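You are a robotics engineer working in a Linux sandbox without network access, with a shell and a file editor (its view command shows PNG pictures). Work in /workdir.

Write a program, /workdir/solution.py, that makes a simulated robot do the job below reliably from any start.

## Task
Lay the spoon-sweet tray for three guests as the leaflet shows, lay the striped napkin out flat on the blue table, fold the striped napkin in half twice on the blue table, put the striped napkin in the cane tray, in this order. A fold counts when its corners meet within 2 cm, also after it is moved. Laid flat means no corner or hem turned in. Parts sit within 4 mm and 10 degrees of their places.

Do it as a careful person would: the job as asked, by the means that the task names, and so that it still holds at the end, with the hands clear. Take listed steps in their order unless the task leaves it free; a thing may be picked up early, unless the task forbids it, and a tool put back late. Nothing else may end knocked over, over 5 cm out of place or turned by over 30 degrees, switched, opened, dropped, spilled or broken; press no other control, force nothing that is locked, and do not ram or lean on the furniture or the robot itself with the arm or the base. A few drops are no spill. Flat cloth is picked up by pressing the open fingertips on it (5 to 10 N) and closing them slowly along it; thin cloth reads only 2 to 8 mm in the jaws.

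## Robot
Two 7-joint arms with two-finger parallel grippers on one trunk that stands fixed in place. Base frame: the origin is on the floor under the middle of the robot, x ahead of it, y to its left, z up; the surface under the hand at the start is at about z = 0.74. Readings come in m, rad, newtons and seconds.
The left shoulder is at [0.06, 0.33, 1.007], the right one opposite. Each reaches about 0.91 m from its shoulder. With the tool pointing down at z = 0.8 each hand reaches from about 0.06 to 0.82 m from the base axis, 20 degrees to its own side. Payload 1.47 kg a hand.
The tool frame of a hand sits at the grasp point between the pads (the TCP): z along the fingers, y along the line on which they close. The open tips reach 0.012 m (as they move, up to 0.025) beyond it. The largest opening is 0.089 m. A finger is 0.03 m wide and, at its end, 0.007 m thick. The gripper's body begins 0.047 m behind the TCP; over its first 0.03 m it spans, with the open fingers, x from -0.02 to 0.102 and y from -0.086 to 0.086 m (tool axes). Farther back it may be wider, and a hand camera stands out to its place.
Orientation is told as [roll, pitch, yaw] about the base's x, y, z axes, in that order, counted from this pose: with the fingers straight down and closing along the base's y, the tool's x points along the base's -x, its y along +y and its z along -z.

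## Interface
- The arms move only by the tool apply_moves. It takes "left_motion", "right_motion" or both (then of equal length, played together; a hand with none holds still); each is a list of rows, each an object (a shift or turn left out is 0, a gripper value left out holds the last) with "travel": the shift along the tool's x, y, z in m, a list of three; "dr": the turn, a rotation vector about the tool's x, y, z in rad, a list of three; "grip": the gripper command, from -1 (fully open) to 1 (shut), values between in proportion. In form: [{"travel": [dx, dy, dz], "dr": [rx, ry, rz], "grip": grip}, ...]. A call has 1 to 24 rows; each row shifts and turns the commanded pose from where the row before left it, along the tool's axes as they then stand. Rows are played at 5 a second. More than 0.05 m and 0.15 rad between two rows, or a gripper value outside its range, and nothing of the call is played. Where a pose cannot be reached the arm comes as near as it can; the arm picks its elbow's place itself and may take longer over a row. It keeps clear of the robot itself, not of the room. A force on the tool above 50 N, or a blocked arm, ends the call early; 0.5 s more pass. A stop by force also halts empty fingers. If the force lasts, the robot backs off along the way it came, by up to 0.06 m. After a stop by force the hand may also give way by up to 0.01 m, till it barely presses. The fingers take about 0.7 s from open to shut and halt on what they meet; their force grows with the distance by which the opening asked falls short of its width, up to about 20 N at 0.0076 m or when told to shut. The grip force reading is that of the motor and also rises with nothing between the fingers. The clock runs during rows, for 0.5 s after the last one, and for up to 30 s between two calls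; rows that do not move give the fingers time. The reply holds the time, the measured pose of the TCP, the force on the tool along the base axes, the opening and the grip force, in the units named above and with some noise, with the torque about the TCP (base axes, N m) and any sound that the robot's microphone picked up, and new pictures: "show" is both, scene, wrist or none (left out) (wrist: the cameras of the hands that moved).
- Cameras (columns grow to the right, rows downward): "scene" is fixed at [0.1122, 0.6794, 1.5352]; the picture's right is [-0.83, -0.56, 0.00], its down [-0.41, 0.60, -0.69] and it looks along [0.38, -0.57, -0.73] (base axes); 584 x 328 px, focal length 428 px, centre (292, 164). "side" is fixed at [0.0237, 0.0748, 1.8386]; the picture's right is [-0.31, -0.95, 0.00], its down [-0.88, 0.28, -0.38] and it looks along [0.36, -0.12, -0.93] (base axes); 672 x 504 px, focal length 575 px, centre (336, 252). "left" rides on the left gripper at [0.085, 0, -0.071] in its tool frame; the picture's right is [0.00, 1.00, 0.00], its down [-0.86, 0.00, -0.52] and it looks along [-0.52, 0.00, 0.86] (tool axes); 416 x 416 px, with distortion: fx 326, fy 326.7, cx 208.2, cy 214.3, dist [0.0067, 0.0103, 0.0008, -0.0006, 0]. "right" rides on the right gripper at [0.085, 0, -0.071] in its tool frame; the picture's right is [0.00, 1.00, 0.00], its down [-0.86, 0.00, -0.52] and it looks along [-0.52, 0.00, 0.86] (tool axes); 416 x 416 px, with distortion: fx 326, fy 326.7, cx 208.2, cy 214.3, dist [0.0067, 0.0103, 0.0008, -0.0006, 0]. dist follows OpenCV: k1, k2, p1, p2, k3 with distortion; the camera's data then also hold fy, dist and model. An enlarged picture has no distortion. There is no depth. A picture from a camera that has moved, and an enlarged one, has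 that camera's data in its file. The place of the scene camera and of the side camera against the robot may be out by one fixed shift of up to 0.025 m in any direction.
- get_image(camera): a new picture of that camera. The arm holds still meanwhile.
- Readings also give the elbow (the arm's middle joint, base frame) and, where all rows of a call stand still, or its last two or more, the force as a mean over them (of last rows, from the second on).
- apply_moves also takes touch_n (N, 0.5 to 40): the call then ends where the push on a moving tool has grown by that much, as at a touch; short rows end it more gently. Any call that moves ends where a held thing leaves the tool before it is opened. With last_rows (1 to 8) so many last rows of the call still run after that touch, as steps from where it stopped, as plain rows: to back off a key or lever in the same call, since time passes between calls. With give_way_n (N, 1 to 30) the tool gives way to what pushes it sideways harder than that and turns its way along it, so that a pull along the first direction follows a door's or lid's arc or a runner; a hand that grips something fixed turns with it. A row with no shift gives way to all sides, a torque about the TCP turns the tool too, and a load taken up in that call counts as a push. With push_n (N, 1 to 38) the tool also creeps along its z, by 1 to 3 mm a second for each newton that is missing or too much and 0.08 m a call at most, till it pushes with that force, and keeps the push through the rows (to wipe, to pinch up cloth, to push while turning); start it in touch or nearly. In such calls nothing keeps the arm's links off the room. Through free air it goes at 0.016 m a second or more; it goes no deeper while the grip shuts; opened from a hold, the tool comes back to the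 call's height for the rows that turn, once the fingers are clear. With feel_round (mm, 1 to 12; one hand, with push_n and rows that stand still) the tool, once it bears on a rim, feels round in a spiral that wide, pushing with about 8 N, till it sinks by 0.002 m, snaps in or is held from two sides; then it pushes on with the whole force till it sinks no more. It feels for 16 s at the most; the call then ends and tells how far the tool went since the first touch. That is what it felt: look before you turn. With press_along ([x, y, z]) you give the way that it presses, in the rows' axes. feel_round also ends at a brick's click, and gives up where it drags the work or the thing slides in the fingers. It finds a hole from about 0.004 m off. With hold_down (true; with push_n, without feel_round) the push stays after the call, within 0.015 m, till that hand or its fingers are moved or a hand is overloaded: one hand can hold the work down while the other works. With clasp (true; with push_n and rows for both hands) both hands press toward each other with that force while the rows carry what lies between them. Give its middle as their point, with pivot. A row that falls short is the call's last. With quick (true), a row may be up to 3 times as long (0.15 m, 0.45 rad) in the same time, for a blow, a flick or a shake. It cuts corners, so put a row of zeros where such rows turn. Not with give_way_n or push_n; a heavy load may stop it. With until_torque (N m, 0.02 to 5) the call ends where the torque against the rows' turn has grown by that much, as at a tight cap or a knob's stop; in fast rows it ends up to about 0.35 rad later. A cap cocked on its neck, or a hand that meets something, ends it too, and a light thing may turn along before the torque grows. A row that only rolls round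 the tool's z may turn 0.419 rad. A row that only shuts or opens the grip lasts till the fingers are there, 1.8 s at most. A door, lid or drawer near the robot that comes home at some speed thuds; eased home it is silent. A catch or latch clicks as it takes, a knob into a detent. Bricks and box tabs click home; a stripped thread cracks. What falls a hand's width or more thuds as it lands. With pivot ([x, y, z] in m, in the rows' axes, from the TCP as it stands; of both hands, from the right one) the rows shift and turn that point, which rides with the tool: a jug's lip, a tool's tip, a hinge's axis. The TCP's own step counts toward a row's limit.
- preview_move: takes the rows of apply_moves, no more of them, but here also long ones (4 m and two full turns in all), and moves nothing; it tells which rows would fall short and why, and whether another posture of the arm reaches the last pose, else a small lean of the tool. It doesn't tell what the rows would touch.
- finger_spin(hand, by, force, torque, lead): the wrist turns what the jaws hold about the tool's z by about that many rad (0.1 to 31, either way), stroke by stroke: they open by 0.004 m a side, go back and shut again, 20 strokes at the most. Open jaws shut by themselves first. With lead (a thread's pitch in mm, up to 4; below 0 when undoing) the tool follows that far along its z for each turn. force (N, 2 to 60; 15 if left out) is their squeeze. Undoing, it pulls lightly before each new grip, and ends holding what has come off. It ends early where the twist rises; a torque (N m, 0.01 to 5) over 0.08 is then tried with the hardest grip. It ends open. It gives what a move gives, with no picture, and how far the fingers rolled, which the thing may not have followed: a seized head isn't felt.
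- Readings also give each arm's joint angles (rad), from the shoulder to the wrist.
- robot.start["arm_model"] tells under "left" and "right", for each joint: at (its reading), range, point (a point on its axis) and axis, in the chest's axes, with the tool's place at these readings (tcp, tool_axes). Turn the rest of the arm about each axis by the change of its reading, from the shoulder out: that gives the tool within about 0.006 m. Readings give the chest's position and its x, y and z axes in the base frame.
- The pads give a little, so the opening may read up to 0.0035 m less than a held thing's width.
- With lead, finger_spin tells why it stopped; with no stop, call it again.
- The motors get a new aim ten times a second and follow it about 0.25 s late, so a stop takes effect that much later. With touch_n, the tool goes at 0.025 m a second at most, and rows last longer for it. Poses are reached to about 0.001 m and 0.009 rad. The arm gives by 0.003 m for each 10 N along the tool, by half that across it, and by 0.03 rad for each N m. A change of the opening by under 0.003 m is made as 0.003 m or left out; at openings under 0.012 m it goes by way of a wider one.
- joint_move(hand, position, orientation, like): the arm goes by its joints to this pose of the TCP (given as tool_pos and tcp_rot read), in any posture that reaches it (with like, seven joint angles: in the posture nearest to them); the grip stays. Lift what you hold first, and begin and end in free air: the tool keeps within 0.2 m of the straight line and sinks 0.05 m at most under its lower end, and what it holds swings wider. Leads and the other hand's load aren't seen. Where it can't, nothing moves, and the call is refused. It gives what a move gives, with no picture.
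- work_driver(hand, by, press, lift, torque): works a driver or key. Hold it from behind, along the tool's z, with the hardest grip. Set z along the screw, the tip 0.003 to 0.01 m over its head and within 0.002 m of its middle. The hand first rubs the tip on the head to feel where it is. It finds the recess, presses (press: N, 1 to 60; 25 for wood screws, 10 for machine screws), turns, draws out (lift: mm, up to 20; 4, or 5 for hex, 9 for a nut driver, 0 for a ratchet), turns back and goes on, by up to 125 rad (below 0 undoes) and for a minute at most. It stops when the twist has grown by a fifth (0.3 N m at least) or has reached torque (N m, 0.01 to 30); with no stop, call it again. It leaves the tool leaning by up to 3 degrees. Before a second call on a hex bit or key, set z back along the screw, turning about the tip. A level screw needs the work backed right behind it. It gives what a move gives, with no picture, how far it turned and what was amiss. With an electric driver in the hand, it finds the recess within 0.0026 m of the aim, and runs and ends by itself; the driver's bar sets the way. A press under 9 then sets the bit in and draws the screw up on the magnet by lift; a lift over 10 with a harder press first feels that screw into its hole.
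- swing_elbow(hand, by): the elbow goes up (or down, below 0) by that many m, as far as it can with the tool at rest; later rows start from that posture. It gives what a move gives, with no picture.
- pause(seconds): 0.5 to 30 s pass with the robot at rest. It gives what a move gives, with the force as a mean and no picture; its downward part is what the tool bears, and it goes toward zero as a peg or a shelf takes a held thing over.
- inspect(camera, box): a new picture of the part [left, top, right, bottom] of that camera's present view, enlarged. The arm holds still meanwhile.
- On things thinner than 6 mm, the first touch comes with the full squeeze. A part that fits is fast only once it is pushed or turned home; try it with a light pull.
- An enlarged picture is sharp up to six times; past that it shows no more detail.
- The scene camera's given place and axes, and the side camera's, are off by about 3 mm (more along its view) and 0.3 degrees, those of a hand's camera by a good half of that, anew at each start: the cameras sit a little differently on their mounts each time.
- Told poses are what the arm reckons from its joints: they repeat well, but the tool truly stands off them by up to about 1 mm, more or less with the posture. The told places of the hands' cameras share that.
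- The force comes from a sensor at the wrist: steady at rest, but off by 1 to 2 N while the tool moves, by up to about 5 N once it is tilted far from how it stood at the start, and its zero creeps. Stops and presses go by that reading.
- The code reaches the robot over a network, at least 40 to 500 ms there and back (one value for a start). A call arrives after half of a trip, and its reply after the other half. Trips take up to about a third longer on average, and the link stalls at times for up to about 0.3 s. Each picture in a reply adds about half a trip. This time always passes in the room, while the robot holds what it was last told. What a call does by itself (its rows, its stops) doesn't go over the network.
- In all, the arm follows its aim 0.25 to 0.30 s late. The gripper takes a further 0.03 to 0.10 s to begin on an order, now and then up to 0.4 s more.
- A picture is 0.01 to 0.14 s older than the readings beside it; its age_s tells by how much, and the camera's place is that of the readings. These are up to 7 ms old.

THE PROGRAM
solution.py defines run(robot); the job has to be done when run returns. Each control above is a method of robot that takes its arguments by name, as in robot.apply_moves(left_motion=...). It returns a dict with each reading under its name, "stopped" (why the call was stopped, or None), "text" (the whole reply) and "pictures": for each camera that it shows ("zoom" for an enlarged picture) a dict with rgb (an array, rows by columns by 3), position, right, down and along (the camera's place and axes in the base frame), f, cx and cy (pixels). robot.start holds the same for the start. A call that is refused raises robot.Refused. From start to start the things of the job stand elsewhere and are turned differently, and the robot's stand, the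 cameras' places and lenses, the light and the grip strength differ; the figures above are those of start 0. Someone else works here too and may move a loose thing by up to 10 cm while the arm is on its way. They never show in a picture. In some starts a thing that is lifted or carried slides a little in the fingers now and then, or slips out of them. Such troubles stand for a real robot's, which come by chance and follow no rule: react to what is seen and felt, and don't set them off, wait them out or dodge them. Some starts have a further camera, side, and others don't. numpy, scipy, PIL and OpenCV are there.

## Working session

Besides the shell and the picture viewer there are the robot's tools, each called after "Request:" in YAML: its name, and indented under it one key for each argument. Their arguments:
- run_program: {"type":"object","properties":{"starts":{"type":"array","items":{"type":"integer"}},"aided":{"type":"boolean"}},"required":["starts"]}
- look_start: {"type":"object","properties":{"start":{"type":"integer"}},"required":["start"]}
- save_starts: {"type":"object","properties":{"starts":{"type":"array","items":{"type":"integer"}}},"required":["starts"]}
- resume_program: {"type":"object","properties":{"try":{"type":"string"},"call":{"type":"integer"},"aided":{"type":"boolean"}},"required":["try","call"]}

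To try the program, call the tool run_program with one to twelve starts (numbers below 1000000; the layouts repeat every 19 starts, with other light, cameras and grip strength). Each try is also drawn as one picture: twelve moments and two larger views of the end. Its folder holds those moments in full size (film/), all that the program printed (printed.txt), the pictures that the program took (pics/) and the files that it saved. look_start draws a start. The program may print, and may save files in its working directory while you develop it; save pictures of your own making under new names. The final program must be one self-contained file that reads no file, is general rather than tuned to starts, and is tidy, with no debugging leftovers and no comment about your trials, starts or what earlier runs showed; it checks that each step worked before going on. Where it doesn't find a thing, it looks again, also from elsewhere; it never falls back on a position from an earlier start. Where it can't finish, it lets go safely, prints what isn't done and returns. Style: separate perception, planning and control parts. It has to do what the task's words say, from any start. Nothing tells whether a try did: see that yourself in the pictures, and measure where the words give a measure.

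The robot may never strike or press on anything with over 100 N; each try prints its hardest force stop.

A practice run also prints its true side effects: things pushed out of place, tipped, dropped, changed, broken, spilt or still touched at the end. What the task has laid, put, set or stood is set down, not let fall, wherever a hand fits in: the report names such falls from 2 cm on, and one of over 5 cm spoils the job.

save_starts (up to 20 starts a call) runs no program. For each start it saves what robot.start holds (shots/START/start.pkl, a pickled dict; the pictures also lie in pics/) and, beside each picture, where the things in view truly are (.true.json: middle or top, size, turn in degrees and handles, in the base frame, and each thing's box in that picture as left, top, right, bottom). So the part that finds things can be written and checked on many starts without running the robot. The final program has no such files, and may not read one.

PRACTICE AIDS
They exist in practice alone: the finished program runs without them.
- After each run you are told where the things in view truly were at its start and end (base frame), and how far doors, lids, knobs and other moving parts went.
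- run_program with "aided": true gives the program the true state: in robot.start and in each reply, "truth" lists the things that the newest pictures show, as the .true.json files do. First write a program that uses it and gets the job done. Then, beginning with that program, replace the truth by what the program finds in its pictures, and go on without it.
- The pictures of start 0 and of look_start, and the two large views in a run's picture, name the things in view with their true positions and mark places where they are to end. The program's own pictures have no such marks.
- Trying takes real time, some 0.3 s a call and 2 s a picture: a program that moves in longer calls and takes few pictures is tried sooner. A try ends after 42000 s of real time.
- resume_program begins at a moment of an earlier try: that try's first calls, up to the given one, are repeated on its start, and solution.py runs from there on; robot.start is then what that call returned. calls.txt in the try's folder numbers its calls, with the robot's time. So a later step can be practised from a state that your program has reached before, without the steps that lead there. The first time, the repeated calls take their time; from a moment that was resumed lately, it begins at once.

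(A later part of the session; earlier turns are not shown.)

```bash
cd /workdir; ls dev/old/v32; diff dev/old/v32/p3b_napkin.py dev/p3b_napkin.py
```

```text
debug.py
p1_geometry.py
p2_perception.py
p2b_napkin.py
p3_planning.py
p3b_napkin.py
p4_control.py
p5_tray.py
p6_napkin.py
p9_run.py
pk.py
xg.py
20,22c20,22
< OTHER_STYLES = [Style(0.038, 3, inset=0.004), Style(0.038, 4, 0.5, turn=np.pi / 2), Style(0.05, 10, inset=0.012),
<                 Style(0.044, 3, inset=0.025)]
< FOLD_STYLES = [Style(0.044, 7), Style(0.05, 20)]
---
> OTHER_STYLES = [Style(0.038, 3, inset=0.004), Style(0.038, 4, 0.5, turn=np.pi / 2), PLAIN,
>                 Style(0.044, 3, inset=0.025), Style(0.05, 7, inset=0.012)]
> FOLD_STYLES = [Style(0.038, 5, 0.55), Style(0.038, 8, 0.55)]
77c77
< def fingertips_at(hand, xy, height, yaw, lean=(0.0, 0.0)):
---
> def fingertips_at(hand, xy, height, yaw):
80,81c80,81
<     for extra in sorted(np.linspace(-0.7, 0.7, 15), key=abs) if height > 0.03 else (0.0,):
<         pose = Pose([0, 0, 0], yaw, lean + extra * out)
---
>     for lean in sorted(np.linspace(-0.7, 0.7, 15), key=abs) if height > 0.03 else (0.0,):
>         pose = Pose([0, 0, 0], yaw, lean * out)
94c94
<     `tilt` leans the fingers that way. A line without span is one hand's place."""
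---
>     A line without span is one hand's place."""
99d98
<     tilt: float = 0.0
107a107,109
>     def moved(self, ahead, height):
>         return replace(self, middle=self.middle + ahead * heading(self.yaw), height=height)
> 
109c111
<         return fingertips_at(hand, self.end(hand), self.height, self.yaw + turn, self.tilt * heading(self.yaw))
---
>         return fingertips_at(hand, self.end(hand), self.height, self.yaw + turn)
119c121,126
< def drape(last, way, length, run, glide=0.05):
---
> def touching_down(last, way, length, run):
>     """The two lines between which hanging cloth first touches the table, while it is already on its way."""
>     return [last.moved(-way * (length + run + 0.035), length + 0.014), last.moved(-way * (length + run - 0.015), length - 0.008)]
> 
> 
> def drape(last, way, length, run):
121,125c128,129
<     or back (-1). It is moving that way before its lower edge touches, and is then drawn on by `run`."""
<     steps = [(length + run - 0.015 + glide, length + 0.014, 0.0), (length + run - 0.015, length - 0.008, 0.1),
<              (0.035, 0.035, 1.0), (0.0, last.height + 0.012, 1.0), (0.0, last.height, 1.0)]
<     return [Line(last.middle - way * back * heading(last.yaw), last.yaw, last.span, height, part * last.tilt)
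<             for back, height, part in steps]
---
>     or back (-1), and is drawn on by `run` to straighten it."""
>     return touching_down(last, way, length, run) + [last.moved(-way * 0.035, 0.035), last.moved(0, last.height + 0.012), last]
197a202,212
> def hem_pinches(cloth, hem, style):
>     """Pinches that plough up the ends of a hem, the line that the hands then hold,
>     the way ahead (1) or back (-1) that leads out of the napkin, and how much of it will hang."""
>     way, pinches = -np.sign((cloth.centre - hem.middle) @ heading(hem.yaw)), {}
>     for hand in HANDS:
>         inward = -way * heading(hem.yaw + way * SIDE[hand] * style.turn)
>         pinches[hand] = Pinch(pinch_near(cloth, hem.end(hand), inward, style), inward, style, inward * style.opening / 2)
>     first = Line.between(*(pinches[hand].xy + pinches[hand].shift for hand in HANDS))
>     return pinches, first, way, NAPKIN_SIDE - style.opening * np.cos(style.turn) - style.inset - 0.005
> 
> 
200,206c215
<     chord, pinches, carries = Line.between(left.xy, right.xy), {}, []
<     way = -np.sign((cloth.centre - chord.middle) @ heading(chord.yaw))
<     for hand, tip in zip(HANDS, (left, right)):
<         inward = -way * heading(chord.yaw + way * SIDE[hand] * style.turn)
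<         pinches[hand] = Pinch(pinch_near(cloth, tip.xy, inward, style), inward, style, inward * style.opening / 2)
<     first = Line.between(*(pinches[hand].xy + pinches[hand].shift for hand in HANDS))
<     hanging = NAPKIN_SIDE - style.opening * np.cos(style.turn) - style.inset - 0.005
---
>     (pinches, first, way, hanging), carries = hem_pinches(cloth, Line.between(left.xy, right.xy), style), []
217,248c226,231
< @dataclass
< class Stroke:
<     """Shut fingertips press on the cloth and shift it."""
<     hand: str
<     start: Pose
<     shift: np.ndarray
< 
<     def poses(self):
<         return [self.start.moved(part * self.shift) for part in (0.0, 0.5, 1.0)]
< 
< 
< def plan_smoothing(cloth, flaw, site, solids):
<     """One hand rests just inside a flaw while the other draws the napkin from under it by a far corner.
<     The first hand makes room for that by a stroke the other way. Gives both strokes, or None."""
<     corners = cloth.rectangle(SHAPES[0]).outward(patch((-1, 1), (-1, 1)) * (NAPKIN_SIDE / 2 - 0.03))
<     rest, options = flaw.xy - 2 * flaw.depth * flaw.outward, []
<     for corner in corners:
<         corner = pinch_near(cloth, corner, flaw.outward, Style(0.0, 0, inset=0.008))
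<         way = unit(corner - rest)
<         if -way @ flaw.outward < 0.65:
<             continue
<         pull = (2 * flaw.depth + 0.012) / (-way @ flaw.outward)
<         lead = np.clip((cloth.centre - site.xy) @ way + pull / 2, 0, pull)
<         for hands, rest_turn, draw_turn in itertools.product((HANDS, HANDS[::-1]), (-2, 2, -1, 1, -3, 3), range(0, 8, 2)):
<             resting = Stroke(hands[0], Pose(lifted(rest, TIP_LENGTH), bearing(flaw.outward) + rest_turn * np.pi / 4), -lead * way)
<             drawing = Stroke(hands[1], Pose(lifted(corner - lead * way, TIP_LENGTH), bearing(way) + draw_turn * np.pi / 4), pull * way)
<             margin = min(*(reach_margin(stroke.hand, pose) for stroke in (resting, drawing) for pose in stroke.poses()),
<                          *(clearance(stroke.poses(), hand_points(0.0), solids).min() for stroke in (resting, drawing)),
<                          *(arms_apart(dict(zip(hands, (pose, drawing.start)))) - 0.004 for pose in resting.poses()))
<             if margin > 0:
<                 options.append((min(margin, 0.02) - 0.005 * (rest_turn % 2) - 0.03 * way @ flaw.outward, resting, drawing))
<     return max(options, key=lambda option: option[0])[1:] if options else None
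---
> def plan_wipe(flaw, solids):
>     """Shut jaws press just inside a flaw and open, so that one finger holds the napkin and the other strokes outward."""
>     xy, opening = flaw.xy - (2 * flaw.depth + 0.015) * flaw.outward, 2 * flaw.depth + 0.019
>     pinch, line = Pinch(xy, flaw.outward, Style(opening, OPT['wipe']), flaw.outward * opening / 2), Line(xy, 0.0, 0.0, 0.01)
>     return max((plan_carry({hand: pinch}, line, [], [replace(line, middle=xy + pinch.shift)], solids) for hand in HANDS[::-1]),
>                key=lambda carry: min(carry.margin, 0.01))
262,284c245,298
< def fold_pinches(line, style):
<     return {hand: Pinch(line.end(hand), heading(line.yaw), style) for hand in HANDS}
< 
< 
< def plan_fold(cloth, style, site, table, solids, tilt):
<     """Both hands pinch up the ends of a middle line, let the halves hang together, and draw them onto the table:
<     on the left of the site, where both hands reach, and turned so that they can take the next middle line."""
<     corners, options, best = cloth.corners(), [], None
<     middles = (corners + np.roll(corners, -1, 0)) / 2
<     for k in range(4):
<         first, length = Line.between(middles[k], middles[k - 2]), dist(middles[k - 1], middles[k - 3]) / 2
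<         if first.span < 2.4 * length and abs(wrap(first.yaw - site.yaw)) < 2.2:
<             first.span -= 0.016 if first.span > 0.75 * NAPKIN_SIDE else 0.008
<             if plan_carry(fold_pinches(first, style), first, [], [], solids).margin > -0.005:
<                 options += [(first, length, *choice) for choice in itertools.product(
<                     np.linspace(-1.75, 1.75, 15), (-1, 1), (0.06, 0.1, 0.02), (1.0, 0.7))]
<     for first, length, swing, way, aside, part in sorted(options, key=lambda o: abs(o[2]) + 8 * (1 - o[5]) + 10 * abs(o[4] - 0.06)):
<         half = Thing(Kind("napkin", (length / 2, first.span / 2 + 0.008), 0.0, 0.0), site.outward((0, aside)), first.yaw + swing)
<         margin = min(-table.gap(half.corners()).max() - 0.005, *(solid.gap(half.corners()).min() - 0.01 for solid in solids))
<         if first.span > 0.75 * NAPKIN_SIDE and margin > 0:
<             lines = [Line(half.xy, half.yaw + turn, length - 0.008) for turn in (-np.pi / 2, np.pi / 2)]
<             margin = max(plan_carry(fold_pinches(line, style), line, [], [], solids).margin for line in lines) - 0.005
<         if best and margin < min(best.margin, 0.01):
---
> @dataclass
> class Doubling:
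>     """A carry that lays the napkin's lower part one way, and its upper part back over that in the `way` given.
>     `hem` is where the free hem is to lie; the hands hold the other hem's corners at `offsets` from them."""
>     carry: Carry
>     way: float
>     upper: float
>     hem: Line
>     offsets: dict
> 
>     def upper_lines(self, hem):
>         """The lines that bring the held hem over a hem on the table."""
>         last = Line.between(*(hem.end(hand) + turn2(hem.yaw) @ self.offsets[hand] for hand in HANDS))
>         last.span = self.carry.up[0].span
>         steps = ((self.upper - 0.03, self.upper - OPT['sag']), (0.028, 0.03), (0.0, 0.018), (0.0, 0.008))
>         return [last.moved(-self.way * back, height) for back, height in steps]
> 
>     def hanging_part(self, line):
>         """The room that the napkin takes up below the hands."""
>         return Thing(Kind("napkin", (0.05, line.span / 2 + 0.025), 0.0, line.height + 0.01), line.moved(-self.way * 0.04, 0).middle, line.yaw)
> 
> 
> def hems_of(cloth):
>     """The sides of a four-cornered outline that are not much longer than the others, each both ways round."""
>     corners = cloth.corners()
>     hems = [Line.between(corners[k], corners[k - step]) for k in range(4) for step in (1, 3)]
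>     return [hem for hem in hems if hem.span < 1.4 * min(other.span for other in hems)]
> 
> 
> def next_fold_margin(half, solids):
>     """How well both hands can take one end of the napkin where it lies folded once."""
>     lines = [Line(half.outward((0, end * 0.11)), half.yaw + turn * np.pi / 2, 0.127) for end in (-1, 1) for turn in (-1, 1)]
>     return max(plan_carry({hand: Pinch(line.end(hand), heading(line.yaw), PLAIN) for hand in HANDS}, line, [], [], solids).margin
>                for line in lines)
> 
> 
> def plan_doubling(cloth, hems, lower, style, site, table, solids):
>     """Both hands let the napkin hang by one of these hems and lay it down doubled, with a length `lower` beneath:
>     on the left of the site, where both hands reach, and turned so that they can take it up again."""
>     options, best = [], None
>     for hem in hems:
>         pinches, first, way, hanging = grip = hem_pinches(cloth, replace(hem, span=hem.span - 0.008), style)
>         if abs(wrap(first.yaw - site.yaw)) < 2.2 and plan_carry(pinches, first, [], [], solids).margin > -0.005:
>             options += [(abs(swing) + 10 * dist(shift, (0, 0.03)), hem, grip, swing, shift) for swing, shift in itertools.product(
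>                 np.linspace(-1.75, 1.75, 15), patch((-0.04, 0.0, 0.04), (-0.01, 0.03, 0.07)))]
>     for _, hem, (pinches, first, way, hanging), swing, shift in sorted(options, key=lambda option: option[0]):
>         half = Thing(Kind("napkin", (lower / 2, hem.span / 2), 0.0, 0.0), site.outward(shift), first.yaw + swing)
>         ground = np.vstack([half.corners(), half.corners()[:, :2] @ np.eye(2, 3) + way * 0.03 * np.append(heading(half.yaw), 0)])
>         margin = min(-table.gap(ground).max(), *(solid.gap(ground).min() - 0.005 for solid in solids))
>         if best and margin < min(best.carry.margin, 0.01):
>             continue
>         if hem.span > 0.75 * NAPKIN_SIDE:
>             margin = min(margin, next_fold_margin(half, solids) if lower < 0.15 else 0.1 * (0.4 - abs(wrap(half.yaw - site.yaw))))
>         if best and margin < min(best.carry.margin, 0.01):
286,293c300,309
<         hanging, raised = length - style.opening / 2, replace(first, height=0.1)
<         last = Line(half.outward((way * (hanging - length / 2), 0)), half.yaw, first.span - 0.003, 0.008, -way * tilt * part)
<         down = drape(last, way, hanging, OPT["run"], OPT["glide"])
<         carry = plan_carry(fold_pinches(first, style), first, [raised] + hoist(raised, down[0])[1::2], down, solids)
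<         carry.margin = min(carry.margin, margin)
<         if best is None or carry.margin > best.margin:
<             best = carry
<         if best.margin > 0.008:
---
>         middle, upper = Line(half.xy, half.yaw, first.span), hanging - lower
>         turning = middle.moved(-way * (lower / 2 + OPT['lag']), upper + 0.004)
>         down = touching_down(turning.moved(-way * upper, 0), -way, hanging, OPT['lag'] + OPT['run']) + [turning]
>         doubling = Doubling(Carry(pinches, {}, hoist(first, down[0]), down, 0.0), way, upper, replace(middle.moved(way * lower / 2, 0), span=hem.span),
>                             {hand: (first.end(hand) - hem.end(hand)) @ turn2(hem.yaw) for hand in HANDS})
>         checked = plan_carry(pinches, first, doubling.carry.up, down + doubling.upper_lines(doubling.hem), solids)
>         doubling.carry = replace(checked, down=down, margin=min(checked.margin, margin))
>         if best is None or doubling.carry.margin > best.carry.margin:
>             best = doubling
>         if best.carry.margin > 0.006:
```

```bash
cd /workdir; diff dev/old/v32/p6_napkin.py dev/p6_napkin.py; cat dev/p2b_napkin.py; cat dev/xg.py dev/build.py dev/debug.py dev/p9_run.py
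```

```text
3,4c3
< OPT = dict(tilt=0.5, rounds=22, run=0.02, glide=0.05, brake=2.5, draw=14, again=False)
< import random
---
> OPT = dict(rounds=22, run=0.01, lag=0.03, sag=0.012, wipe=4, again=False)
13c12
<         self.last_held, self.last_share, self.stalls, self.smoothings = [], None, 0, 0
---
>         self.last_held, self.wiped, self.last_share, self.stalls = [], [], None, 0
32c31
<                     self.fold(cloth, FOLD_STYLES[folds])
---
>                     self.fold(cloth, folds)
177,184c176,185
<         """Smooths a flaw out of a napkin that is nearly flat, and spreads any other."""
<         flaw = cloth.flaw(SHAPES[0])
<         if cloth.share > 0.88 and flaw.depth < 0.045 and self.smoothings < 5:
<             strokes = plan_smoothing(cloth, flaw, self.site, self.scene.solids())
<             if strokes:
<                 self.smoothings += 1
<                 note('SMOOTH', flaw, strokes)
<                 return self.smooth(cloth, *strokes)
---
>         """Wipes a flaw out of a napkin that is nearly flat, turns it over where that did not help, and spreads any other."""
>         flaw = cloth.flaw()
>         if cloth.share > 0.94 and DEEPEST_FLAWS[0] <= flaw.depth < 0.028:
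>             wipe = plan_wipe(flaw, self.scene.solids())
>             if wipe.margin > 0 and all(dist(flaw.xy, spot) > 0.04 for spot in self.wiped):
>                 return self.wipe(cloth, flaw, wipe)
>             hems = [hem for hem in hems_of(cloth) if dist(hem.middle, flaw.xy) > 0.24]
>             doubling = plan_doubling(cloth, hems, 0.17, FOLD_STYLES[0], self.site, self.scene.table, self.scene.solids())
>             if doubling and doubling.carry.margin > -0.002:
>                 return self.turn_over(cloth, doubling)
187,199c188,203
<     def stroke(self, hand, shift, push, **options):
<         self.touch_down(hand)
<         rows = self.arms.rows({hand: [self.arms.pose(hand).moved(shift)]}, 0.03)[hand]
<         self.arms.play({hand: [STILL] * 3 + rows[:ROWS_PER_CALL - 3]}, push_n=push, **options)
< 
<     def smooth(self, cloth, resting, drawing):
<         self.come_over(cloth, {stroke.hand: stroke.start for stroke in (resting, drawing)}, 0.0)
<         if np.linalg.norm(resting.shift) > 0.005:
<             self.stroke(resting.hand, resting.shift, 10)
<             self.arms.go(resting.hand, self.arms.pose(resting.hand).moved(up=0.005))
<         self.stroke(resting.hand, (0.0, 0.0), OPT['brake'], hold_down=True)
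<         self.stroke(drawing.hand, drawing.shift, OPT['draw'])
<         self.rise(HANDS)
---
>     def wipe(self, cloth, flaw, carry):
>         (hand, pinch), = carry.pinches.items()
>         note('WIPE', hand, flaw, carry.margin)
>         self.come_over(cloth, {hand: carry.start_pose(hand)}, 0.0)
>         self.work_jaws({hand: pinch.shift}, pinch.style.opening, pinch.style.push, 10)
>         self.rise([hand])
>         self.wiped.append(flaw.xy)
> 
>     def turn_over(self, cloth, doubling):
>         """Lays the napkin with its free hem upside down, for the next spreading to take it by that hem."""
>         carry, spine = doubling.carry, doubling.hem.moved(-doubling.way * 0.17, 0)
>         note('FLIP', carry.down[-1], carry.margin)
>         self.pinch_up(cloth, carry)
>         self.trace(carry, carry.up + carry.down + doubling.upper_lines(doubling.hem.moved(-doubling.way * 0.07, 0)))
>         self.undo_pinches(carry)
>         self.scene.napkin, self.last_held, self.wiped, self.last_share = self.site.xy, [spine.end(hand) for hand in HANDS], [], 0.4
203c207
<         first, self.smoothings = self.last_share is None, 0
---
>         first, self.wiped = self.last_share is None, []
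206,207c210,211
<         style = random.choice(OTHER_STYLES + [PLAIN] * (self.stalls > 2)) if self.stalls else PLAIN
<         carry = None if first or (self.stalls > 1 and random.random() < 0.25) else self.choose_spreading(cloth, style)
---
>         style = OTHER_STYLES[(self.stalls - 1) % len(OTHER_STYLES)] if self.stalls else PLAIN
>         carry = None if first or self.stalls % 4 == 3 else self.choose_spreading(cloth, style)
238,240c242,246
<     def fold(self, cloth, style):
<         arms, carry = self.arms, plan_fold(cloth, style, self.site, self.scene.table, self.scene.solids(), OPT['tilt'])
<         if not carry:
---
>     def fold(self, cloth, folds):
>         """Lays the lower half, and then the held hem on the free one as the hands' cameras see that."""
>         scene = self.scene
>         doubling = plan_doubling(cloth, hems_of(cloth), NAPKIN_SIDE / 2, FOLD_STYLES[folds], self.site, scene.table, scene.solids())
>         if not doubling:
243,244c249,251
<         note('FOLD', carry.up[0], carry.down[-1], carry.margin)
<         self.pinch_up(cloth, carry)
---
>         carry, hem = doubling.carry, doubling.hem
>         note('FOLD', carry.up[0], carry.down[-1], carry.margin, doubling.way)
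>         self.pinch_up(cloth, carry, (0.0006, 0.0026)[folds])
246,250c253,270
<         arms.set_opening(HANDS, 0.014, rows=3)
<         arms.follow({hand: [pose.at(pose.p - 0.035 * pose.R[:, 2]), pose.at(pose.p - 0.05 * pose.R[:, 2] + 0.06 * UP)]
<                      for hand, pose in zip(HANDS, map(arms.pose, HANDS))}, speed=0.1)
<         self.spine = bearing(carry.down[-1].middle - carry.down[0].middle)
<         self.scene.napkin, self.last_held, self.last_share, self.smoothings = self.site.xy, [], 1.0, 0
---
>         for step in range(3):
>             line = doubling.upper_lines(hem)[step]
>             self.trace(carry, [line], 0.08)
>             hem = self.free_hem(doubling, hem, line)
>         self.trace(carry, doubling.upper_lines(hem)[2:], 0.05)
>         self.undo_pinches(carry)
>         self.spine = bearing(-doubling.way * heading(hem.yaw))
>         scene.napkin, self.last_held, self.last_share = hem.moved(-doubling.way * 0.07, 0).middle, [], 1.0
> 
>     def free_hem(self, doubling, hem, line):
>         """Where the free hem lies, with the hands on a line over the napkin; as it was thought to if it is not seen."""
>         corners = [corner_near(self.bench.look(hand).without([doubling.hanging_part(line)]), hem.end(hand),
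>                                unit(hem.end(hand) - hem.moved(-doubling.way * hem.span / 2, 0).middle), self.scene) for hand in HANDS]
>         note('HEM', hem, line, corners)
>         shifts = [corner - hem.end(hand) for hand, corner in zip(HANDS, corners) if corner is not None]
>         if len(shifts) == 2 and abs(dist(*corners) - hem.span) < 0.025:
>             return Line.between(*corners)
>         return replace(hem, middle=hem.middle + min(shifts, key=np.linalg.norm)) if shifts else hem


NAPKIN_SIDE = 0.27
NAPKIN = Kind("napkin", (NAPKIN_SIDE / 2, NAPKIN_SIDE / 2), 0.0, 0.002, period=np.pi / 2)
SHORTEST_SIDES = np.array([(0.26, 0.26), (0.122, 0.255), (0.12, 0.12)])
LONGEST_SIDES = np.array([(0.29, 0.29), (0.15, 0.292), (0.152, 0.158)])
DEEPEST_FLAWS = (0.0085, 0.016, 0.016)
STRIPE_FROM_HEM = {True: 0.0445, False: 0.032}
REDNESS = np.array([1.0, -1.0, 0.0])


def is_cloth(colour):
    return colour @ WARMTH > 0.3


@dataclass
class Tip:
    """A place where the napkin's outline juts out: the way it points, the angle that the outline turns by,
    and how much it looks like one of the napkin's own corners."""
    xy: np.ndarray
    outward: np.ndarray
    turn: float
    likeness: float


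@dataclass
class Flaw:
    """A place on the napkin's proper outline, and how far inside of it the cloth ends."""
    xy: np.ndarray
    outward: np.ndarray
    depth: float


class Cloth:
    """The napkin as views from above show it: the patch of warm colour on the table that has the most red in it."""

    def __init__(self, views, grid, scene):
        self.grid = grid
        in_picture = colour_field(views, grid, 0.001, lambda colour: 1) > 0
        views = [view.without(scene.solids()) for view in views]
        warm = colour_field(views, grid, 0.001, is_cloth) * (scene.table.gap(grid.xy) < -0.002)
        self.red = colour_field(views, grid, 0.001, lambda colour: np.clip((colour @ REDNESS - 0.5) / 0.4, 0, 1))
        labels, count = ndimage.label(ndimage.binary_opening(warm > 0.5, iterations=2))
        reds = ndimage.sum_labels(self.red, labels, np.arange(1, count + 2))
        self.mask = ndimage.binary_fill_holes(labels == reds.argmax() + 1)
        self.share = self.mask.sum() * (grid.cell / NAPKIN_SIDE) ** 2
        self.found = self.share > 0.08
        self.whole = self.found and in_picture[ndimage.binary_dilation(self.mask, iterations=3)].all()
        self.inside = (ndimage.distance_transform_edt(self.mask) - ndimage.distance_transform_edt(~self.mask)) * grid.cell
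        if self.found:
            self.centre = grid.xy[self.mask].mean(0)
            self.outline = grid.xy[self.mask & ~ndimage.binary_erosion(self.mask)]

    def box(self):
        return box_round(self.outline)

    def corners(self):
        """The outline's four outermost points, counterclockwise."""
        ways = heading(self.box().yaw + (np.arange(4) + 0.5) * np.pi / 2)
        return self.outline[(self.outline @ ways).argmax(0)]

    def tips(self):
        """The places that stay outermost over a wide range of directions, counterclockwise."""
        ways = heading(np.arange(120) * np.pi / 60)
        outermost, tips = self.outline[(self.outline @ ways).argmax(0)], []
        close = np.linalg.norm(outermost[:, None] - outermost, axis=-1) < 0.008
        while close.sum(1).max() >= 8:
            group = close[close.sum(1).argmax()].copy()
            outward = unit(ways[:, group].sum(1))
            xy = self.outline[(self.outline @ outward).argmax()]
            tips.append(Tip(xy, outward, group.sum() * np.pi / 60, self.corner_likeness(xy)))
            close[group] = close[:, group] = False
        return sorted(tips, key=lambda tip: bearing(tip.outward))

    def corner_likeness(self, xy):
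        """How well two hems at a right angle, with the first stripe at its proper distance, fit at a point."""
        spots = xy + patch((-0.002, 0, 0.002), (-0.002, 0, 0.002))
        angles, short, best = np.arange(0, 2 * np.pi, 0.06), np.linspace(0.003, 0.024, 6), 0.0
        cloth, red = self.mask.astype(np.float32), self.red
        for red_hem, mirror in itertools.product((True, False), (1, -1)):
            stripe = STRIPE_FROM_HEM[red_hem]
            long = np.linspace(0.003, stripe + 0.005, 10)
            tests = [(1 - cloth, patch(short - 0.004, (-0.003, -0.007))), (1 - cloth, patch((-0.003, -0.007), long - 0.004)),
                     (cloth, patch(short, 0.002)), (cloth, patch(0.002, long)),
                     (cloth - red, patch(short[:4], np.linspace(0.008, stripe - 0.01, 4))),
                     (red, patch(short[:4], (stripe - 0.003, stripe + 0.003))),
                     (0.3 + 0.7 * red if red_hem else 1 - red, patch(short, 0.0015))]
            axes = np.stack([heading(angles).T, mirror * heading(angles + np.pi / 2).T], 1)
            shares = [self.grid.read(layer, spots[:, None, None] + points @ axes).mean(-1) for layer, points in tests]
            best = max(best, np.prod(shares, 0).max())
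        return best

    def frame(self):
        """The points where straight lines along the four sides meet."""
        corners, lines = self.corners(), []
        for a, b in zip(corners, np.roll(corners, -1, 0)):
            along, across = ((self.outline - a) @ turn2(bearing(b - a))).T
            side = self.outline[(np.abs(along - dist(a, b) / 2) < 0.43 * dist(a, b) + 0.002) & (np.abs(across) < 0.05)]
            dx, dy, x, y = cv2.fitLine(np.float32(1000 * side), cv2.DIST_HUBER, 2, 0.01, 0.01).ravel()
            lines.append((dy, -dx, (dy * x - dx * y) / 1000))
        pairs = [np.array([lines[k - 1], lines[k]]) for k in range(4)]
        return np.array([np.linalg.lstsq(pair[:, :2], pair[:, 2], rcond=None)[0] for pair in pairs])

    def flaw(self):
        """Where the napkin falls shortest of its frame."""
        frame = self.frame()
        spots = np.vstack(np.linspace(frame, np.roll(frame, 1, 0), 40))
        worst = spots[self.grid.read(self.inside, spots).argmin()]
        ranges = np.linalg.norm(self.outline - worst, axis=1)
        near = self.outline[ranges < 1.15 * ranges.min() + 1e-4].mean(0)
        return Flaw(worst, unit(unit(worst - near) + unit(worst - self.centre)), -self.grid.read(self.inside, worst))

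    def lies_folded(self, folds):
        """Whether the outline is that of the napkin folded so many times, with no corner or hem turned in."""
        sides = np.array([np.sort(np.linalg.norm(four - np.roll(four, 1, 0), axis=1)) for four in (self.corners(), self.frame())])
        return ((sides > SHORTEST_SIDES[folds].repeat(2)).all() and (sides < LONGEST_SIDES[folds].repeat(2)).all()
                and self.flaw().depth < DEEPEST_FLAWS[folds])

    def agrees_with(self, view, scene):
        """Whether a closer view still shows the napkin's edge where it was."""
        colour, seen = view.without(scene.solids()).sample(lifted(self.grid.xy, 0.001))
        band = seen & (np.abs(np.abs(self.inside) - 0.012) < 0.005) & (scene.table.gap(self.grid.xy) < -0.005)
        return band.sum() < 300 or (is_cloth(colour) == self.mask)[band].mean() > (0.85 if self.share > 0.9 else 0.72)


def corner_near(view, guess, outward, scene):
    """The napkin's outermost point in some way near a guess, or None where that is not in plain sight."""
    grid = Grid.around(guess, 0.07, 0.001)
    colour, seen = view.without(scene.solids()).sample(lifted(grid.xy, 0.002))
    cloth = grid.xy[ndimage.binary_opening(seen & is_cloth(colour) & (scene.table.gap(grid.xy) < 0), iterations=2)]
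    if len(cloth) > 200:
        corner = cloth[(cloth @ outward).argmax()]
        if grid.read(ndimage.binary_erosion(seen, iterations=6), corner):
            return corner


def stripes_in(view, scene):
    """The smallest rectangle round the napkin's stripes near the cane tray, or None if none lie in that tray."""
    grid = Grid.around(scene.basket.xy, 0.16, 0.001)
    view = view.without([solid for solid in scene.solids() if solid is not scene.basket])
    red = grid.xy[ndimage.binary_opening(colour_field([view], grid, 0.01, lambda colour: colour @ REDNESS > 1.0) > 0.5, iterations=2)]
    if (scene.basket.gap(red) < -0.01).sum() > 200:
        return box_round(red)


def lies_stowed(stripes, basket):
    return (stripes is not None and basket.gap(stripes.corners()).max() < 0.0
            and 0.045 < min(stripes.kind.half) and abs(max(stripes.kind.half) - NAPKIN_SIDE / 4) < 0.011)

import random
_view = NapkinFolder.view
def _vary(self):
    c = _view(self)
    OPT.update(lag=random.choice((0.02, 0.035)), sag=random.choice((0.008, 0.02)), wipe=random.choice((3, 5)), run=random.choice((0.0, 0.02)))
    note('OPT', *['%s=%s' % (k, OPT[k]) for k in ('lag', 'sag', 'wipe', 'run')])
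    return c
NapkinFolder.view = _vary
def run(robot):
    random.seed(ticket()); OPT.update(rounds=15, again=True)
    B = Bench(robot); B.survey()
    try: TrayLayer(B).lay()
    except Trouble as t: note('TROUBLE', t)
    note('TRAY DONE', robot.n); robot.tag = 'cloth'
    try: NapkinFolder(B).tidy_away()
    except Trouble as t: note('TROUBLE', t)
    for hand in HANDS: B.park(hand)
import sys,glob,re
args=sys.argv[1:]
src=''.join(open(f).read() for f in sorted(glob.glob('/workdir/dev/p[0-9]*.py'),key=lambda f:f.replace('_','0')))
if 'final' in args:
    src=re.sub(r'(?m)^\s*note\(.*\)\n','',src)
else:
    for a in args: src+='\n'+open(a).read()
    src+=open('/workdir/dev/debug.py').read()
open('/workdir/solution.py','w').write(src)
compile(src,'solution.py','exec')

# ---- debug wrapper (not in the final program)
import pickle as _pk, time as _time, builtins as _bi, traceback as _tb
_log = open('log.txt', 'w'); _T0 = _time.time()
def note(*a):
    if a and a[0] == 'HANG':
        if OPT.get('watch'):
            r = a[1]; A = Arms(r); A.readings = r.last; m = (A.pose('left').p + A.pose('right').p) / 2 - [0, 0, 0.14]; p = _SPY[0].start0
            d = m - p['position']; u = p['cx'] + p['f'] * (d @ p['right']) / (d @ p['along']); v = p['cy'] + p['f'] * (d @ p['down']) / (d @ p['along'])
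            try: r.inspect(camera='scene', box=[int(max(u - 85, 0)), int(max(v - 85, 0)), int(min(u + 85, 584)), int(min(v + 85, 328))]); note('SNAP hang', r.n)
            except Exception as e: note(e)
        return
    if a and a[0] == 'CLOTH':
        c = a[1]; t = [t for t in _SPY[0].truth or [] if t['name'] == 'striped napkin']; C = np.array(t[0]['own_corners']) if t else None
        return note('SNAP view', a[2], 'share %.2f' % c.share, 'box', np.round(2000 * np.sort(c.box().kind.half)).astype(int), 'd', round(1000 * c.flaw().depth),
                    *(['T', t[0]['lies_open'], [round(dist(C[i], C[j]) * 1000) for i, j in ((0, 1), (1, 2), (2, 3), (3, 0), (0, 2), (1, 3))], 'z', np.round((C[:, 2] - .74) * 1000).astype(int)] if t else []))
    with np.printoptions(precision=4, suppress=True, linewidth=200):
        _bi.print(*[round(x, 4) if isinstance(x, float) else x for x in a], file=_log); _log.flush()
Pose.__repr__ = lambda s: 'P(%.4f %.4f h%.4f y%.2f l%.2f,%.2f)' % (s.p[0], s.p[1], s.p[2]-TABLE_Z, s.yaw, *s.lean)
class Spy:
    def __init__(s, robot):
        s._r = robot; s.start = robot.start; s.Refused = robot.Refused; s.n = 0; s.last = robot.start; s.truth = robot.start.get('truth'); s.tag = ''; s.start0 = robot.start.get('pictures', {}).get('scene')
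    def __getattr__(s, name):
        f = getattr(s._r, name)
        def call(**kw):
            rep = f(**kw); s.n += 1
            import sys
            fr = sys._getframe(1); chain = []
            while fr and len(chain) < 9: chain.append(fr.f_code.co_name); fr = fr.f_back
            chain = [c for c in chain if c not in ('play', 'follow', 'go', 'picture', 'run', '_run', '<module>', '_run_code', '_run_module_as_main','<listcomp>','<genexpr>')][:3]
            if 'time_s' in rep:
                s.last = rep; A = Arms(s); A.readings = rep
                hs = [h for h in HANDS if h + '_motion' in kw or kw.get('hand') == h] or (list(HANDS) if name == 'pause' else [])
                ex = [l[:30]+'..'+l[-80:] if 'reach' in l else l[:75] for l in rep['text'].split('\n') if not l.startswith(('time_s','left_','right_','chest','left joints','right joints','stops so'))]
                ex = ['touch' if 'force on the tool changed' in e else e for e in ex]
                note('  #%d t%.0f/%.0f %s' % (s.n, rep['time_s'], _time.time()-_T0, '<'.join(chain)), *['%s %r F%s w%.4f g%.0f' % (h[0].upper(), A.pose(h), str(rep[h+'_ft_force']).replace(' ',''), rep[h+'_width'], rep[h+'_grip_force']) for h in hs], *ex)
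            for k, p in rep.get('pictures', {}).items():
                s.truth = rep.get('truth')
                _pk.dump(dict(p, truth=rep.get('truth'), camera=kw.get('camera'), box=kw.get('box'), readings={a: b for a, b in s.last.items() if a.startswith(('left_', 'right_', 'time'))}, chain=chain), open('c%03d.pkl' % s.n, 'wb'))
                nap = [t for t in rep.get('truth') or [] if t['name'] == 'striped napkin']
                note('  #%d pic %s %s' % (s.n, kw.get('camera'), '<'.join(chain)), *([str(nap[0]['own_corners']).replace(' ',''), nap[0]['lies_open']] if nap and s.tag == 'cloth' else []))
            return rep
        return call
_refresh = Scene.refresh
def _spy_refresh(self, view, thing, held=(), **kw):
    masked = view.without([o for o in (*self.upright(), *held) if o is not thing]); before = (thing.xy, thing.yaw)
    r = _refresh(self, view, thing, held, **kw)
    n = _SPY[0].n; _pk.dump(dict(n=n, kind=thing.kind.name, before=before, after=(thing.xy, thing.yaw), lift=thing.lift, clear=np.packbits(masked.clear), eye=view.eye, axes=view.axes, ok=r), open('f%03d_%s.pk' % (n, thing.kind.name[-4:]), 'wb'))
    return r
Scene.refresh = _spy_refresh
_align = Scene.align_tray
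def _spy_align(self, view, landmark, held):
    masked = view.without([*self.upright(), held]); b = self.tray.xy; r = _align(self, view, landmark, held); n = _SPY[0].n
    _pk.dump(dict(n=n, kind=landmark.kind.name, radius=landmark.kind.radius, before=(landmark.xy, landmark.yaw), after=(landmark.xy + self.tray.xy - b, landmark.yaw), lift=0, clear=np.packbits(masked.clear), eye=view.eye, axes=view.axes, ok=r), open('f%03d_align.pk' % n, 'wb'))
    return r
Scene.align_tray = _spy_align
_SPY = []
_run = run
def run(robot):
    try:
        _SPY.append(Spy(robot)); return _run(_SPY[0])
    except Exception:
        note(_tb.format_exc()); raise

Tip.__repr__ = lambda s: 'Tip(%.3f %.3f t%.1f l%.2f)' % (*s.xy, s.turn, s.likeness)
Line.__repr__ = lambda s: 'Line(%.3f %.3f y%.2f s%.3f h%.3f)' % (*s.middle, s.yaw, s.span, s.height)
def ticket():
    import os
    for i in range(100):
        try: os.close(os.open('/workdir/dev/tickets/%d' % i, os.O_CREAT | os.O_EXCL)); return i
        except FileExistsError: pass
def save(name, *things):
    _pk.dump(things, open(name, 'wb'))


def run(robot):
    bench = Bench(robot)
    try:
        bench.survey()
        TrayLayer(bench).lay()
        NapkinFolder(bench).tidy_away()
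    except Trouble as trouble:
        print("Not done:", trouble)
    for hand in HANDS:
        bench.park(hand)
```

```bash
cd /workdir; cat dev/p1_geometry.py dev/p4_control.py
```

```text
"""Lays the spoon-sweet tray, then spreads, folds and stows the striped napkin."""
import copy
import itertools
from dataclasses import dataclass, field, replace

import cv2
import numpy as np
from scipy import ndimage, optimize
from scipy.spatial.transform import Rotation

# ======================================================================================
# Geometry
# ======================================================================================

TABLE_Z = 0.74
HANDS = ("left", "right")
SIDE = {"left": 1, "right": -1}
SHOULDER = {"left": np.array([0.06, 0.33, 1.007]), "right": np.array([0.06, -0.33, 1.007])}
TOOL_DOWN = np.diag([-1.0, 1.0, -1.0])
CAMERA_AT = np.array([0.085, 0.0, -0.071])
CAMERA_PITCH = 0.543
MAX_OPENING = 0.0887
UP = np.array([0.0, 0.0, 1.0])


class Trouble(Exception):
    """A step that cannot be completed."""


def wrap(angle, period=2 * np.pi):
    return (angle + period / 2) % period - period / 2


def unit(v):
    v = np.asarray(v, float)
    return v / max(np.linalg.norm(v), 1e-12)


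def heading(angle):
    return np.array([np.cos(angle), np.sin(angle)])


def bearing(v):
    return float(np.arctan2(v[1], v[0]))


def turn2(angle):
    c, s = np.cos(angle), np.sin(angle)
    return np.array([[c, -s], [s, c]])


def dist(a, b):
    return float(np.linalg.norm(np.asarray(a, float) - np.asarray(b, float)))


def patch(xs, ys):
    return np.array(list(itertools.product(np.atleast_1d(xs), np.atleast_1d(ys))))


def lifted(xy, height):
    """Table points raised to a height over the table top."""
    xy = np.asarray(xy, float)[..., :2]
    z = np.broadcast_to(TABLE_Z + np.asarray(height, float), xy.shape[:-1])
    return np.concatenate([xy, z[..., None]], -1)


def rotation(vector):
    return cv2.Rodrigues(np.asarray(vector, float))[0]


class Pose:
    """A tool pose: place, turn about the vertical, and the way the fingers lean from straight down."""

    def __init__(self, p, yaw=0.0, lean=(0.0, 0.0)):
        self.p, self.yaw, self.lean = np.array(p, float), float(yaw), np.array(lean, float)
        self.R = rotation([self.lean[1], -self.lean[0], 0.0]) @ rotation([0.0, 0.0, self.yaw]) @ TOOL_DOWN

    @staticmethod
    def from_axes(p, R, near_yaw):
        z = R[:, 2]
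        lean = unit(z[:2]) * np.arctan2(np.hypot(z[0], z[1]), -z[2])
        upright = rotation([lean[1], -lean[0], 0.0]).T @ R @ TOOL_DOWN
        return Pose(p, near_yaw + wrap(bearing(upright[:, 0]) - near_yaw), lean)

    @property
    def xy(self):
        return self.p[:2]

    @property
    def height(self):
        return self.p[2] - TABLE_Z

    def at(self, p):
        return Pose(p, self.yaw, self.lean)

    def moved(self, xy=(0.0, 0.0), up=0.0):
        return self.at(self.p + [xy[0], xy[1], up])

    def at_height(self, height):
        return self.at(lifted(self.p, height))

    def mix(self, other, t):
        return Pose(self.p + (other.p - self.p) * t, self.yaw + (other.yaw - self.yaw) * t,
                    self.lean + (other.lean - self.lean) * t)


def arm_links(hand, pose):
    """With the elbow up: the wrist's place from the shoulder, and the ways of the forearm and of the link after it."""
    z = pose.R[:, 2]
    flange = pose.p - 0.247 * z - SHOULDER[hand]
    out = unit([flange[0], flange[1], 0.0])
    link = unit(out - (out @ z) * z)
    for _ in range(4):
        wrist = flange - 0.076 * link
        span = np.linalg.norm(wrist)
        ahead = wrist / span
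        upward = unit(UP - ahead[2] * ahead)
        dip = np.arccos(np.clip((0.3512 ** 2 + span ** 2 - 0.2977 ** 2) / (2 * 0.3512 * span), -1, 1)) + 0.2225
        forearm = np.cos(dip) * ahead - np.sin(dip) * upward
        link = unit(forearm - (forearm @ z) * z)
    return wrist, forearm, link


def arm_posture(hand, pose):
    """The distance from shoulder to wrist, the wrist's bend, and the tool's turn on the wrist."""
    wrist, forearm, link = arm_links(hand, pose)
    bend = np.arccos(np.clip(forearm @ pose.R[:, 2], -1, 1)) * np.sign(link[:2] @ wrist[:2])
    turn = np.arctan2(link @ -pose.R[:, 1], link @ -pose.R[:, 0]) % (2 * np.pi)
    return np.linalg.norm(wrist), bend, turn


def arms_apart(poses):
    """The room between the two arms, from the shoulders to the hands' cameras."""
    points, radii = [], np.array([0.115, 0.1, 0.09] + [0.055] * 7 + [0.05, 0.045, 0.025])
    for hand in HANDS:
        pose, (wrist, forearm, _) = poses[hand], arm_links(hand, poses[hand])
        points.append(np.vstack([SHOULDER[hand] + np.outer((0.0, 0.33, 0.66), wrist - 0.28 * forearm),
                                 SHOULDER[hand] + wrist - np.outer((0.28, 0.21, 0.14, 0.07, 0.0), forearm),
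                                 pose.p - np.outer((0.247, 0.18, 0.12, 0.07), pose.R[:, 2]), pose.p + pose.R @ CAMERA_AT]))
    return (np.linalg.norm(points[0][:, None] - points[1], axis=-1) - radii[:, None] - radii).min()


def reach_margin(hand, pose):
    """Positive where the arm takes the pose with room to spare; roughly in metres."""
    span, bend, turn = arm_posture(hand, pose)
    return min(0.638 - span, span - 0.165, 0.1 * (bend - 0.2), 0.1 * (np.pi - 0.35 - abs(turn - np.pi)))


def wound(hand, pose):
    """The same pose, with its yaw counted on the branch that the wrist's last joint can follow."""
    ahead = bearing(pose.p - 0.2 * pose.R[:, 2] - SHOULDER[hand])
    near = ahead + arm_posture(hand, pose)[2]
    return Pose(pose.p, near + wrap(pose.yaw - near), pose.lean)


def viewing_pose(target, distance, yaw, slant, row=0.0):
    """The tool pose whose camera sees a point from that distance, `slant` off the vertical toward `yaw`,
    `row` rad above the picture's middle."""
    pose = Pose([0, 0, 0], yaw, heading(yaw) * (slant + row - CAMERA_PITCH))
    sight = np.append(heading(yaw) * np.sin(slant), -np.cos(slant))
    return pose.at(np.asarray(target, float) - distance * sight - pose.R @ CAMERA_AT)


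def tip_length(opening):
    """How far the fingertips reach beyond the TCP."""
    return float(np.interp(opening, [0.0, 0.02, 0.04, 0.05, 0.062, 0.075, MAX_OPENING],
                           [0.0248, 0.025, 0.024, 0.0228, 0.0208, 0.0175, 0.012]))

# ======================================================================================
# Control
# ======================================================================================

ROW_TIME = 0.2
ROWS_PER_CALL = 24
ROW_TURN = 0.14
STILL = {"travel": [0.0, 0.0, 0.0]}


def grip_command(opening):
    return float(np.clip(1 - 2 * opening / MAX_OPENING, -1, 1))


class Arms:
    """Moves the hands along straight stretches and keeps the newest readings."""

    def __init__(self, robot):
        self.robot = robot
        self.readings = robot.start

    def pose(self, hand):
        p = np.array(self.readings[hand + "_tool_pos"])
        R = Rotation.from_euler("xyz", self.readings[hand + "_tcp_rot"]).as_matrix() @ TOOL_DOWN
        last_joint = self.readings[hand + "_joint angles"][6] * (1 if hand == "left" else -1)
        return Pose.from_axes(p, R, bearing(p - 0.2 * R[:, 2] - SHOULDER[hand]) + np.pi + last_joint)

    def opening(self, hand):
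        return self.readings[hand + "_width"]

    def squeeze(self, hand):
        return self.readings[hand + "_grip_force"]

    def force(self, hand):
        return np.array(self.readings[hand + "_ft_force"])

    def play(self, rows, **options):
        """Plays rows and tells how the call ended: done, touch, lost, short or blocked."""
        self.readings = self.robot.apply_moves(**{hand + "_motion": r for hand, r in rows.items()}, **options)
        stopped = self.readings["stopped"]
        if stopped:
            return "touch" if "as was asked" in stopped else "lost" if "held" in stopped else "blocked"
        return "short" if "out of reach" in self.readings["text"] else "done"

    def rows(self, ways, speed, opening=None):
        """Rows of equal number that take each hand through its poses."""
        tracks = {hand: [self.pose(hand)] for hand in ways}
        for goals in zip(*ways.values()):
            goals = {hand: wound(hand, goal) for hand, goal in zip(ways, goals)}
            steps = 1
            for hand, b in goals.items():
                a = tracks[hand][-1]
                steps = max(steps, dist(a.p, b.p) / (speed * ROW_TIME),
                            (abs(b.yaw - a.yaw) + dist(a.lean, b.lean)) / ROW_TURN)
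            steps = int(np.ceil(steps))
            for hand, b in goals.items():
                a = tracks[hand][-1]
                tracks[hand] += [a.mix(b, (i + 1) / steps) for i in range(steps)]
        grip = {} if opening is None else {"grip": grip_command(opening)}
        return {hand: [dict(grip, travel=(a.R.T @ (b.p - a.p)).tolist(),
                            dr=Rotation.from_matrix(a.R.T @ b.R).as_rotvec().tolist())
                       for a, b in zip(track, track[1:])] for hand, track in tracks.items()}

    def follow(self, ways, speed=0.22, opening=None, **options):
        rows = self.rows(ways, speed, opening)
        count = len(next(iter(rows.values())))
        for first in range(0, count, ROWS_PER_CALL):
            outcome = self.play({hand: r[first:first + ROWS_PER_CALL] for hand, r in rows.items()}, **options)
            if outcome != "done":
                return outcome
        return "done"

    def go(self, hand, *poses, **options):
        return self.follow({hand: poses}, **options)

    def settle(self, hand, pose, point=(0.0, 0.0, 0.0), tolerance=0.0004):
        """Takes out what the joints' friction leaves of a move, judged at a point that rides with the tool."""
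        for _ in range(4):
            now = self.pose(hand)
            off = pose.p + pose.R @ point - now.p - now.R @ point
            if np.linalg.norm(off * [1, 1, 0.3]) < tolerance:
                break
            self.go(hand, now.at(now.p + off))

    def set_opening(self, hands, opening, rows=2, **options):
        """Opens or shuts the jaws evenly over a number of rows."""
        ramps = {hand: np.linspace(grip_command(self.opening(hand)), grip_command(opening), rows + 1)[1:]
                 for hand in hands}
        return self.play({hand: [{"grip": float(g)} for g in ramp] for hand, ramp in ramps.items()}, **options)

    def rest(self, seconds=0.5):
        self.readings = self.robot.pause(seconds=seconds)

    def raise_elbow(self, hand):
        """Swings the elbow back over the line from shoulder to hand if it has drifted aside."""
        pose = self.pose(hand)
        ahead = unit((pose.p - 0.247 * pose.R[:, 2] - SHOULDER[hand])[:2])
        elbow = np.array(self.readings[hand + "_elbow"]) - SHOULDER[hand]
        if abs(ahead[0] * elbow[1] - ahead[1] * elbow[0]) > 0.06:
            try:
                self.readings = self.robot.swing_elbow(hand=hand, by=0.15)
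            except self.robot.Refused:
                pass

    def unwind(self, hand):
        """Where the shoulder has wound up, brings it back with the hand staying where it is, high in free air."""
        joints, pose = list(self.readings[hand + "_joint angles"]), self.pose(hand)
        if abs(joints[2]) > 0.6:
            joints[:3] = -SIDE[hand] * bearing(arm_links(hand, pose)[0]), 0.0, 0.0
            joints[4] = 0.0
            try:
                self.readings = self.robot.joint_move(hand=hand, position=self.readings[hand + "_tool_pos"],
                                                      orientation=self.readings[hand + "_tcp_rot"], like=joints)
            except self.robot.Refused:
                pass
            note('UNWIND', hand, self.readings[hand + "_joint angles"])

    def picture(self, hand):
        return self.robot.get_image(camera=hand)["pictures"][hand]


class Setback(Exception):
    """An attempt that failed in a way that another one may mend."""


def persist(complaint, step, *arguments, attempts=6):
    """Repeats a step after each setback, and gives up with the complaint in the end."""
    for _ in range(attempts):
        try:
            return step(*arguments)
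        except Setback as setback:
            note('SETBACK', setback)
            reason = setback
    raise Trouble(f"{complaint}: {reason}")


class Bench:
    """The arms, their cameras and the scene: looking, and getting about."""

    def __init__(self, robot):
        self.arms, self.scene = Arms(robot), Scene()
        self.mounts = {hand: np.zeros(6) for hand in HANDS}
        self.tints = {hand: TABLE_TINT for hand in HANDS}
        self.calibrated = set()

    def look(self, hand):
        arms = self.arms
        view = View(arms.picture(hand), hand, arms.pose(hand), arms.opening(hand), self.mounts[hand], self.tints[hand])
        self.tints[hand] = view.tint
        return view

    def travel(self, hand, goal, opening=None, load=np.zeros((0, 3)), solids=None):
        """Takes a hand, with the points of its load, over whatever stands in between."""
        start = self.arms.pose(hand)
        body = np.vstack([hand_points(self.arms.opening(hand) if opening is None else opening), load])
        route = plan_route(hand, start, goal, body, self.scene.solids() if solids is None else solids)
        if opening is not None and route[0].height > start.height + 0.005:
            self.arms.go(hand, route[0])
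        outcome = self.arms.go(hand, *route, opening=opening)
        if outcome == "short":
            self.arms.raise_elbow(hand)
            outcome = self.arms.go(hand, *route[-2:])
        return outcome

    def park(self, hand):
        if dist(self.arms.pose(hand).p, PARKED[hand].p) > 0.02:
            self.travel(hand, PARKED[hand])
        self.arms.unwind(hand)

    def take_turn(self, hand):
        """Clears the table for one hand."""
        self.park(HANDS[hand == "left"])

    def survey(self):
        """Looks the whole table over with both hands, from other places again while something is missing."""
        arms = self.arms
        arms.follow({hand: [arms.pose(hand).at_height(0.36)] for hand in HANDS})
        arms.follow({hand: [survey_pose(hand, SURVEY_SPOTS[hand][0], 0.1)] for hand in HANDS}, opening=MAX_OPENING)
        for shift, slant in ((0.0, 0.1), (0.06, -0.1)):
            views = []
            for hand in HANDS:
                arms.raise_elbow(hand)
                for spot in SURVEY_SPOTS[hand]:
                    arms.go(hand, survey_pose(hand, np.add(spot, shift), slant))
                    views.append(self.look(hand))
                arms.go(hand, PARKED[hand])
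            if self.scene.survey(views):
                break
        note('survey', [(t.kind.name, t.xy, round(t.yaw, 2), round(getattr(t, 'match', 0), 2)) for t in self.scene.standing()])
        return views

    def calibrate(self, hand, tray):
        """Finds how a hand's camera truly sits, from views of a tray with the tool turned on the spot."""
        if hand in self.calibrated:
            return
        views = []
        for pose in calibration_poses(hand, tray, self.scene.solids()):
            self.travel(hand, pose, MAX_OPENING)
            view, before = self.look(hand), tray.xy
            if self.scene.refresh(view, tray):
                views = (views if dist(before, tray.xy) < 0.009 else []) + [view.without(self.scene.upright())]
        if len(views) >= 3:
            found = fit(views, tray, (0.008, 0.004, 0.002, 0.002), mount=self.mounts[hand])
            tray.xy, tray.yaw = found.xy, found.yaw
            self.calibrated.add(hand)
            note('mount', hand, self.mounts[hand] * 1000, found.score)
```

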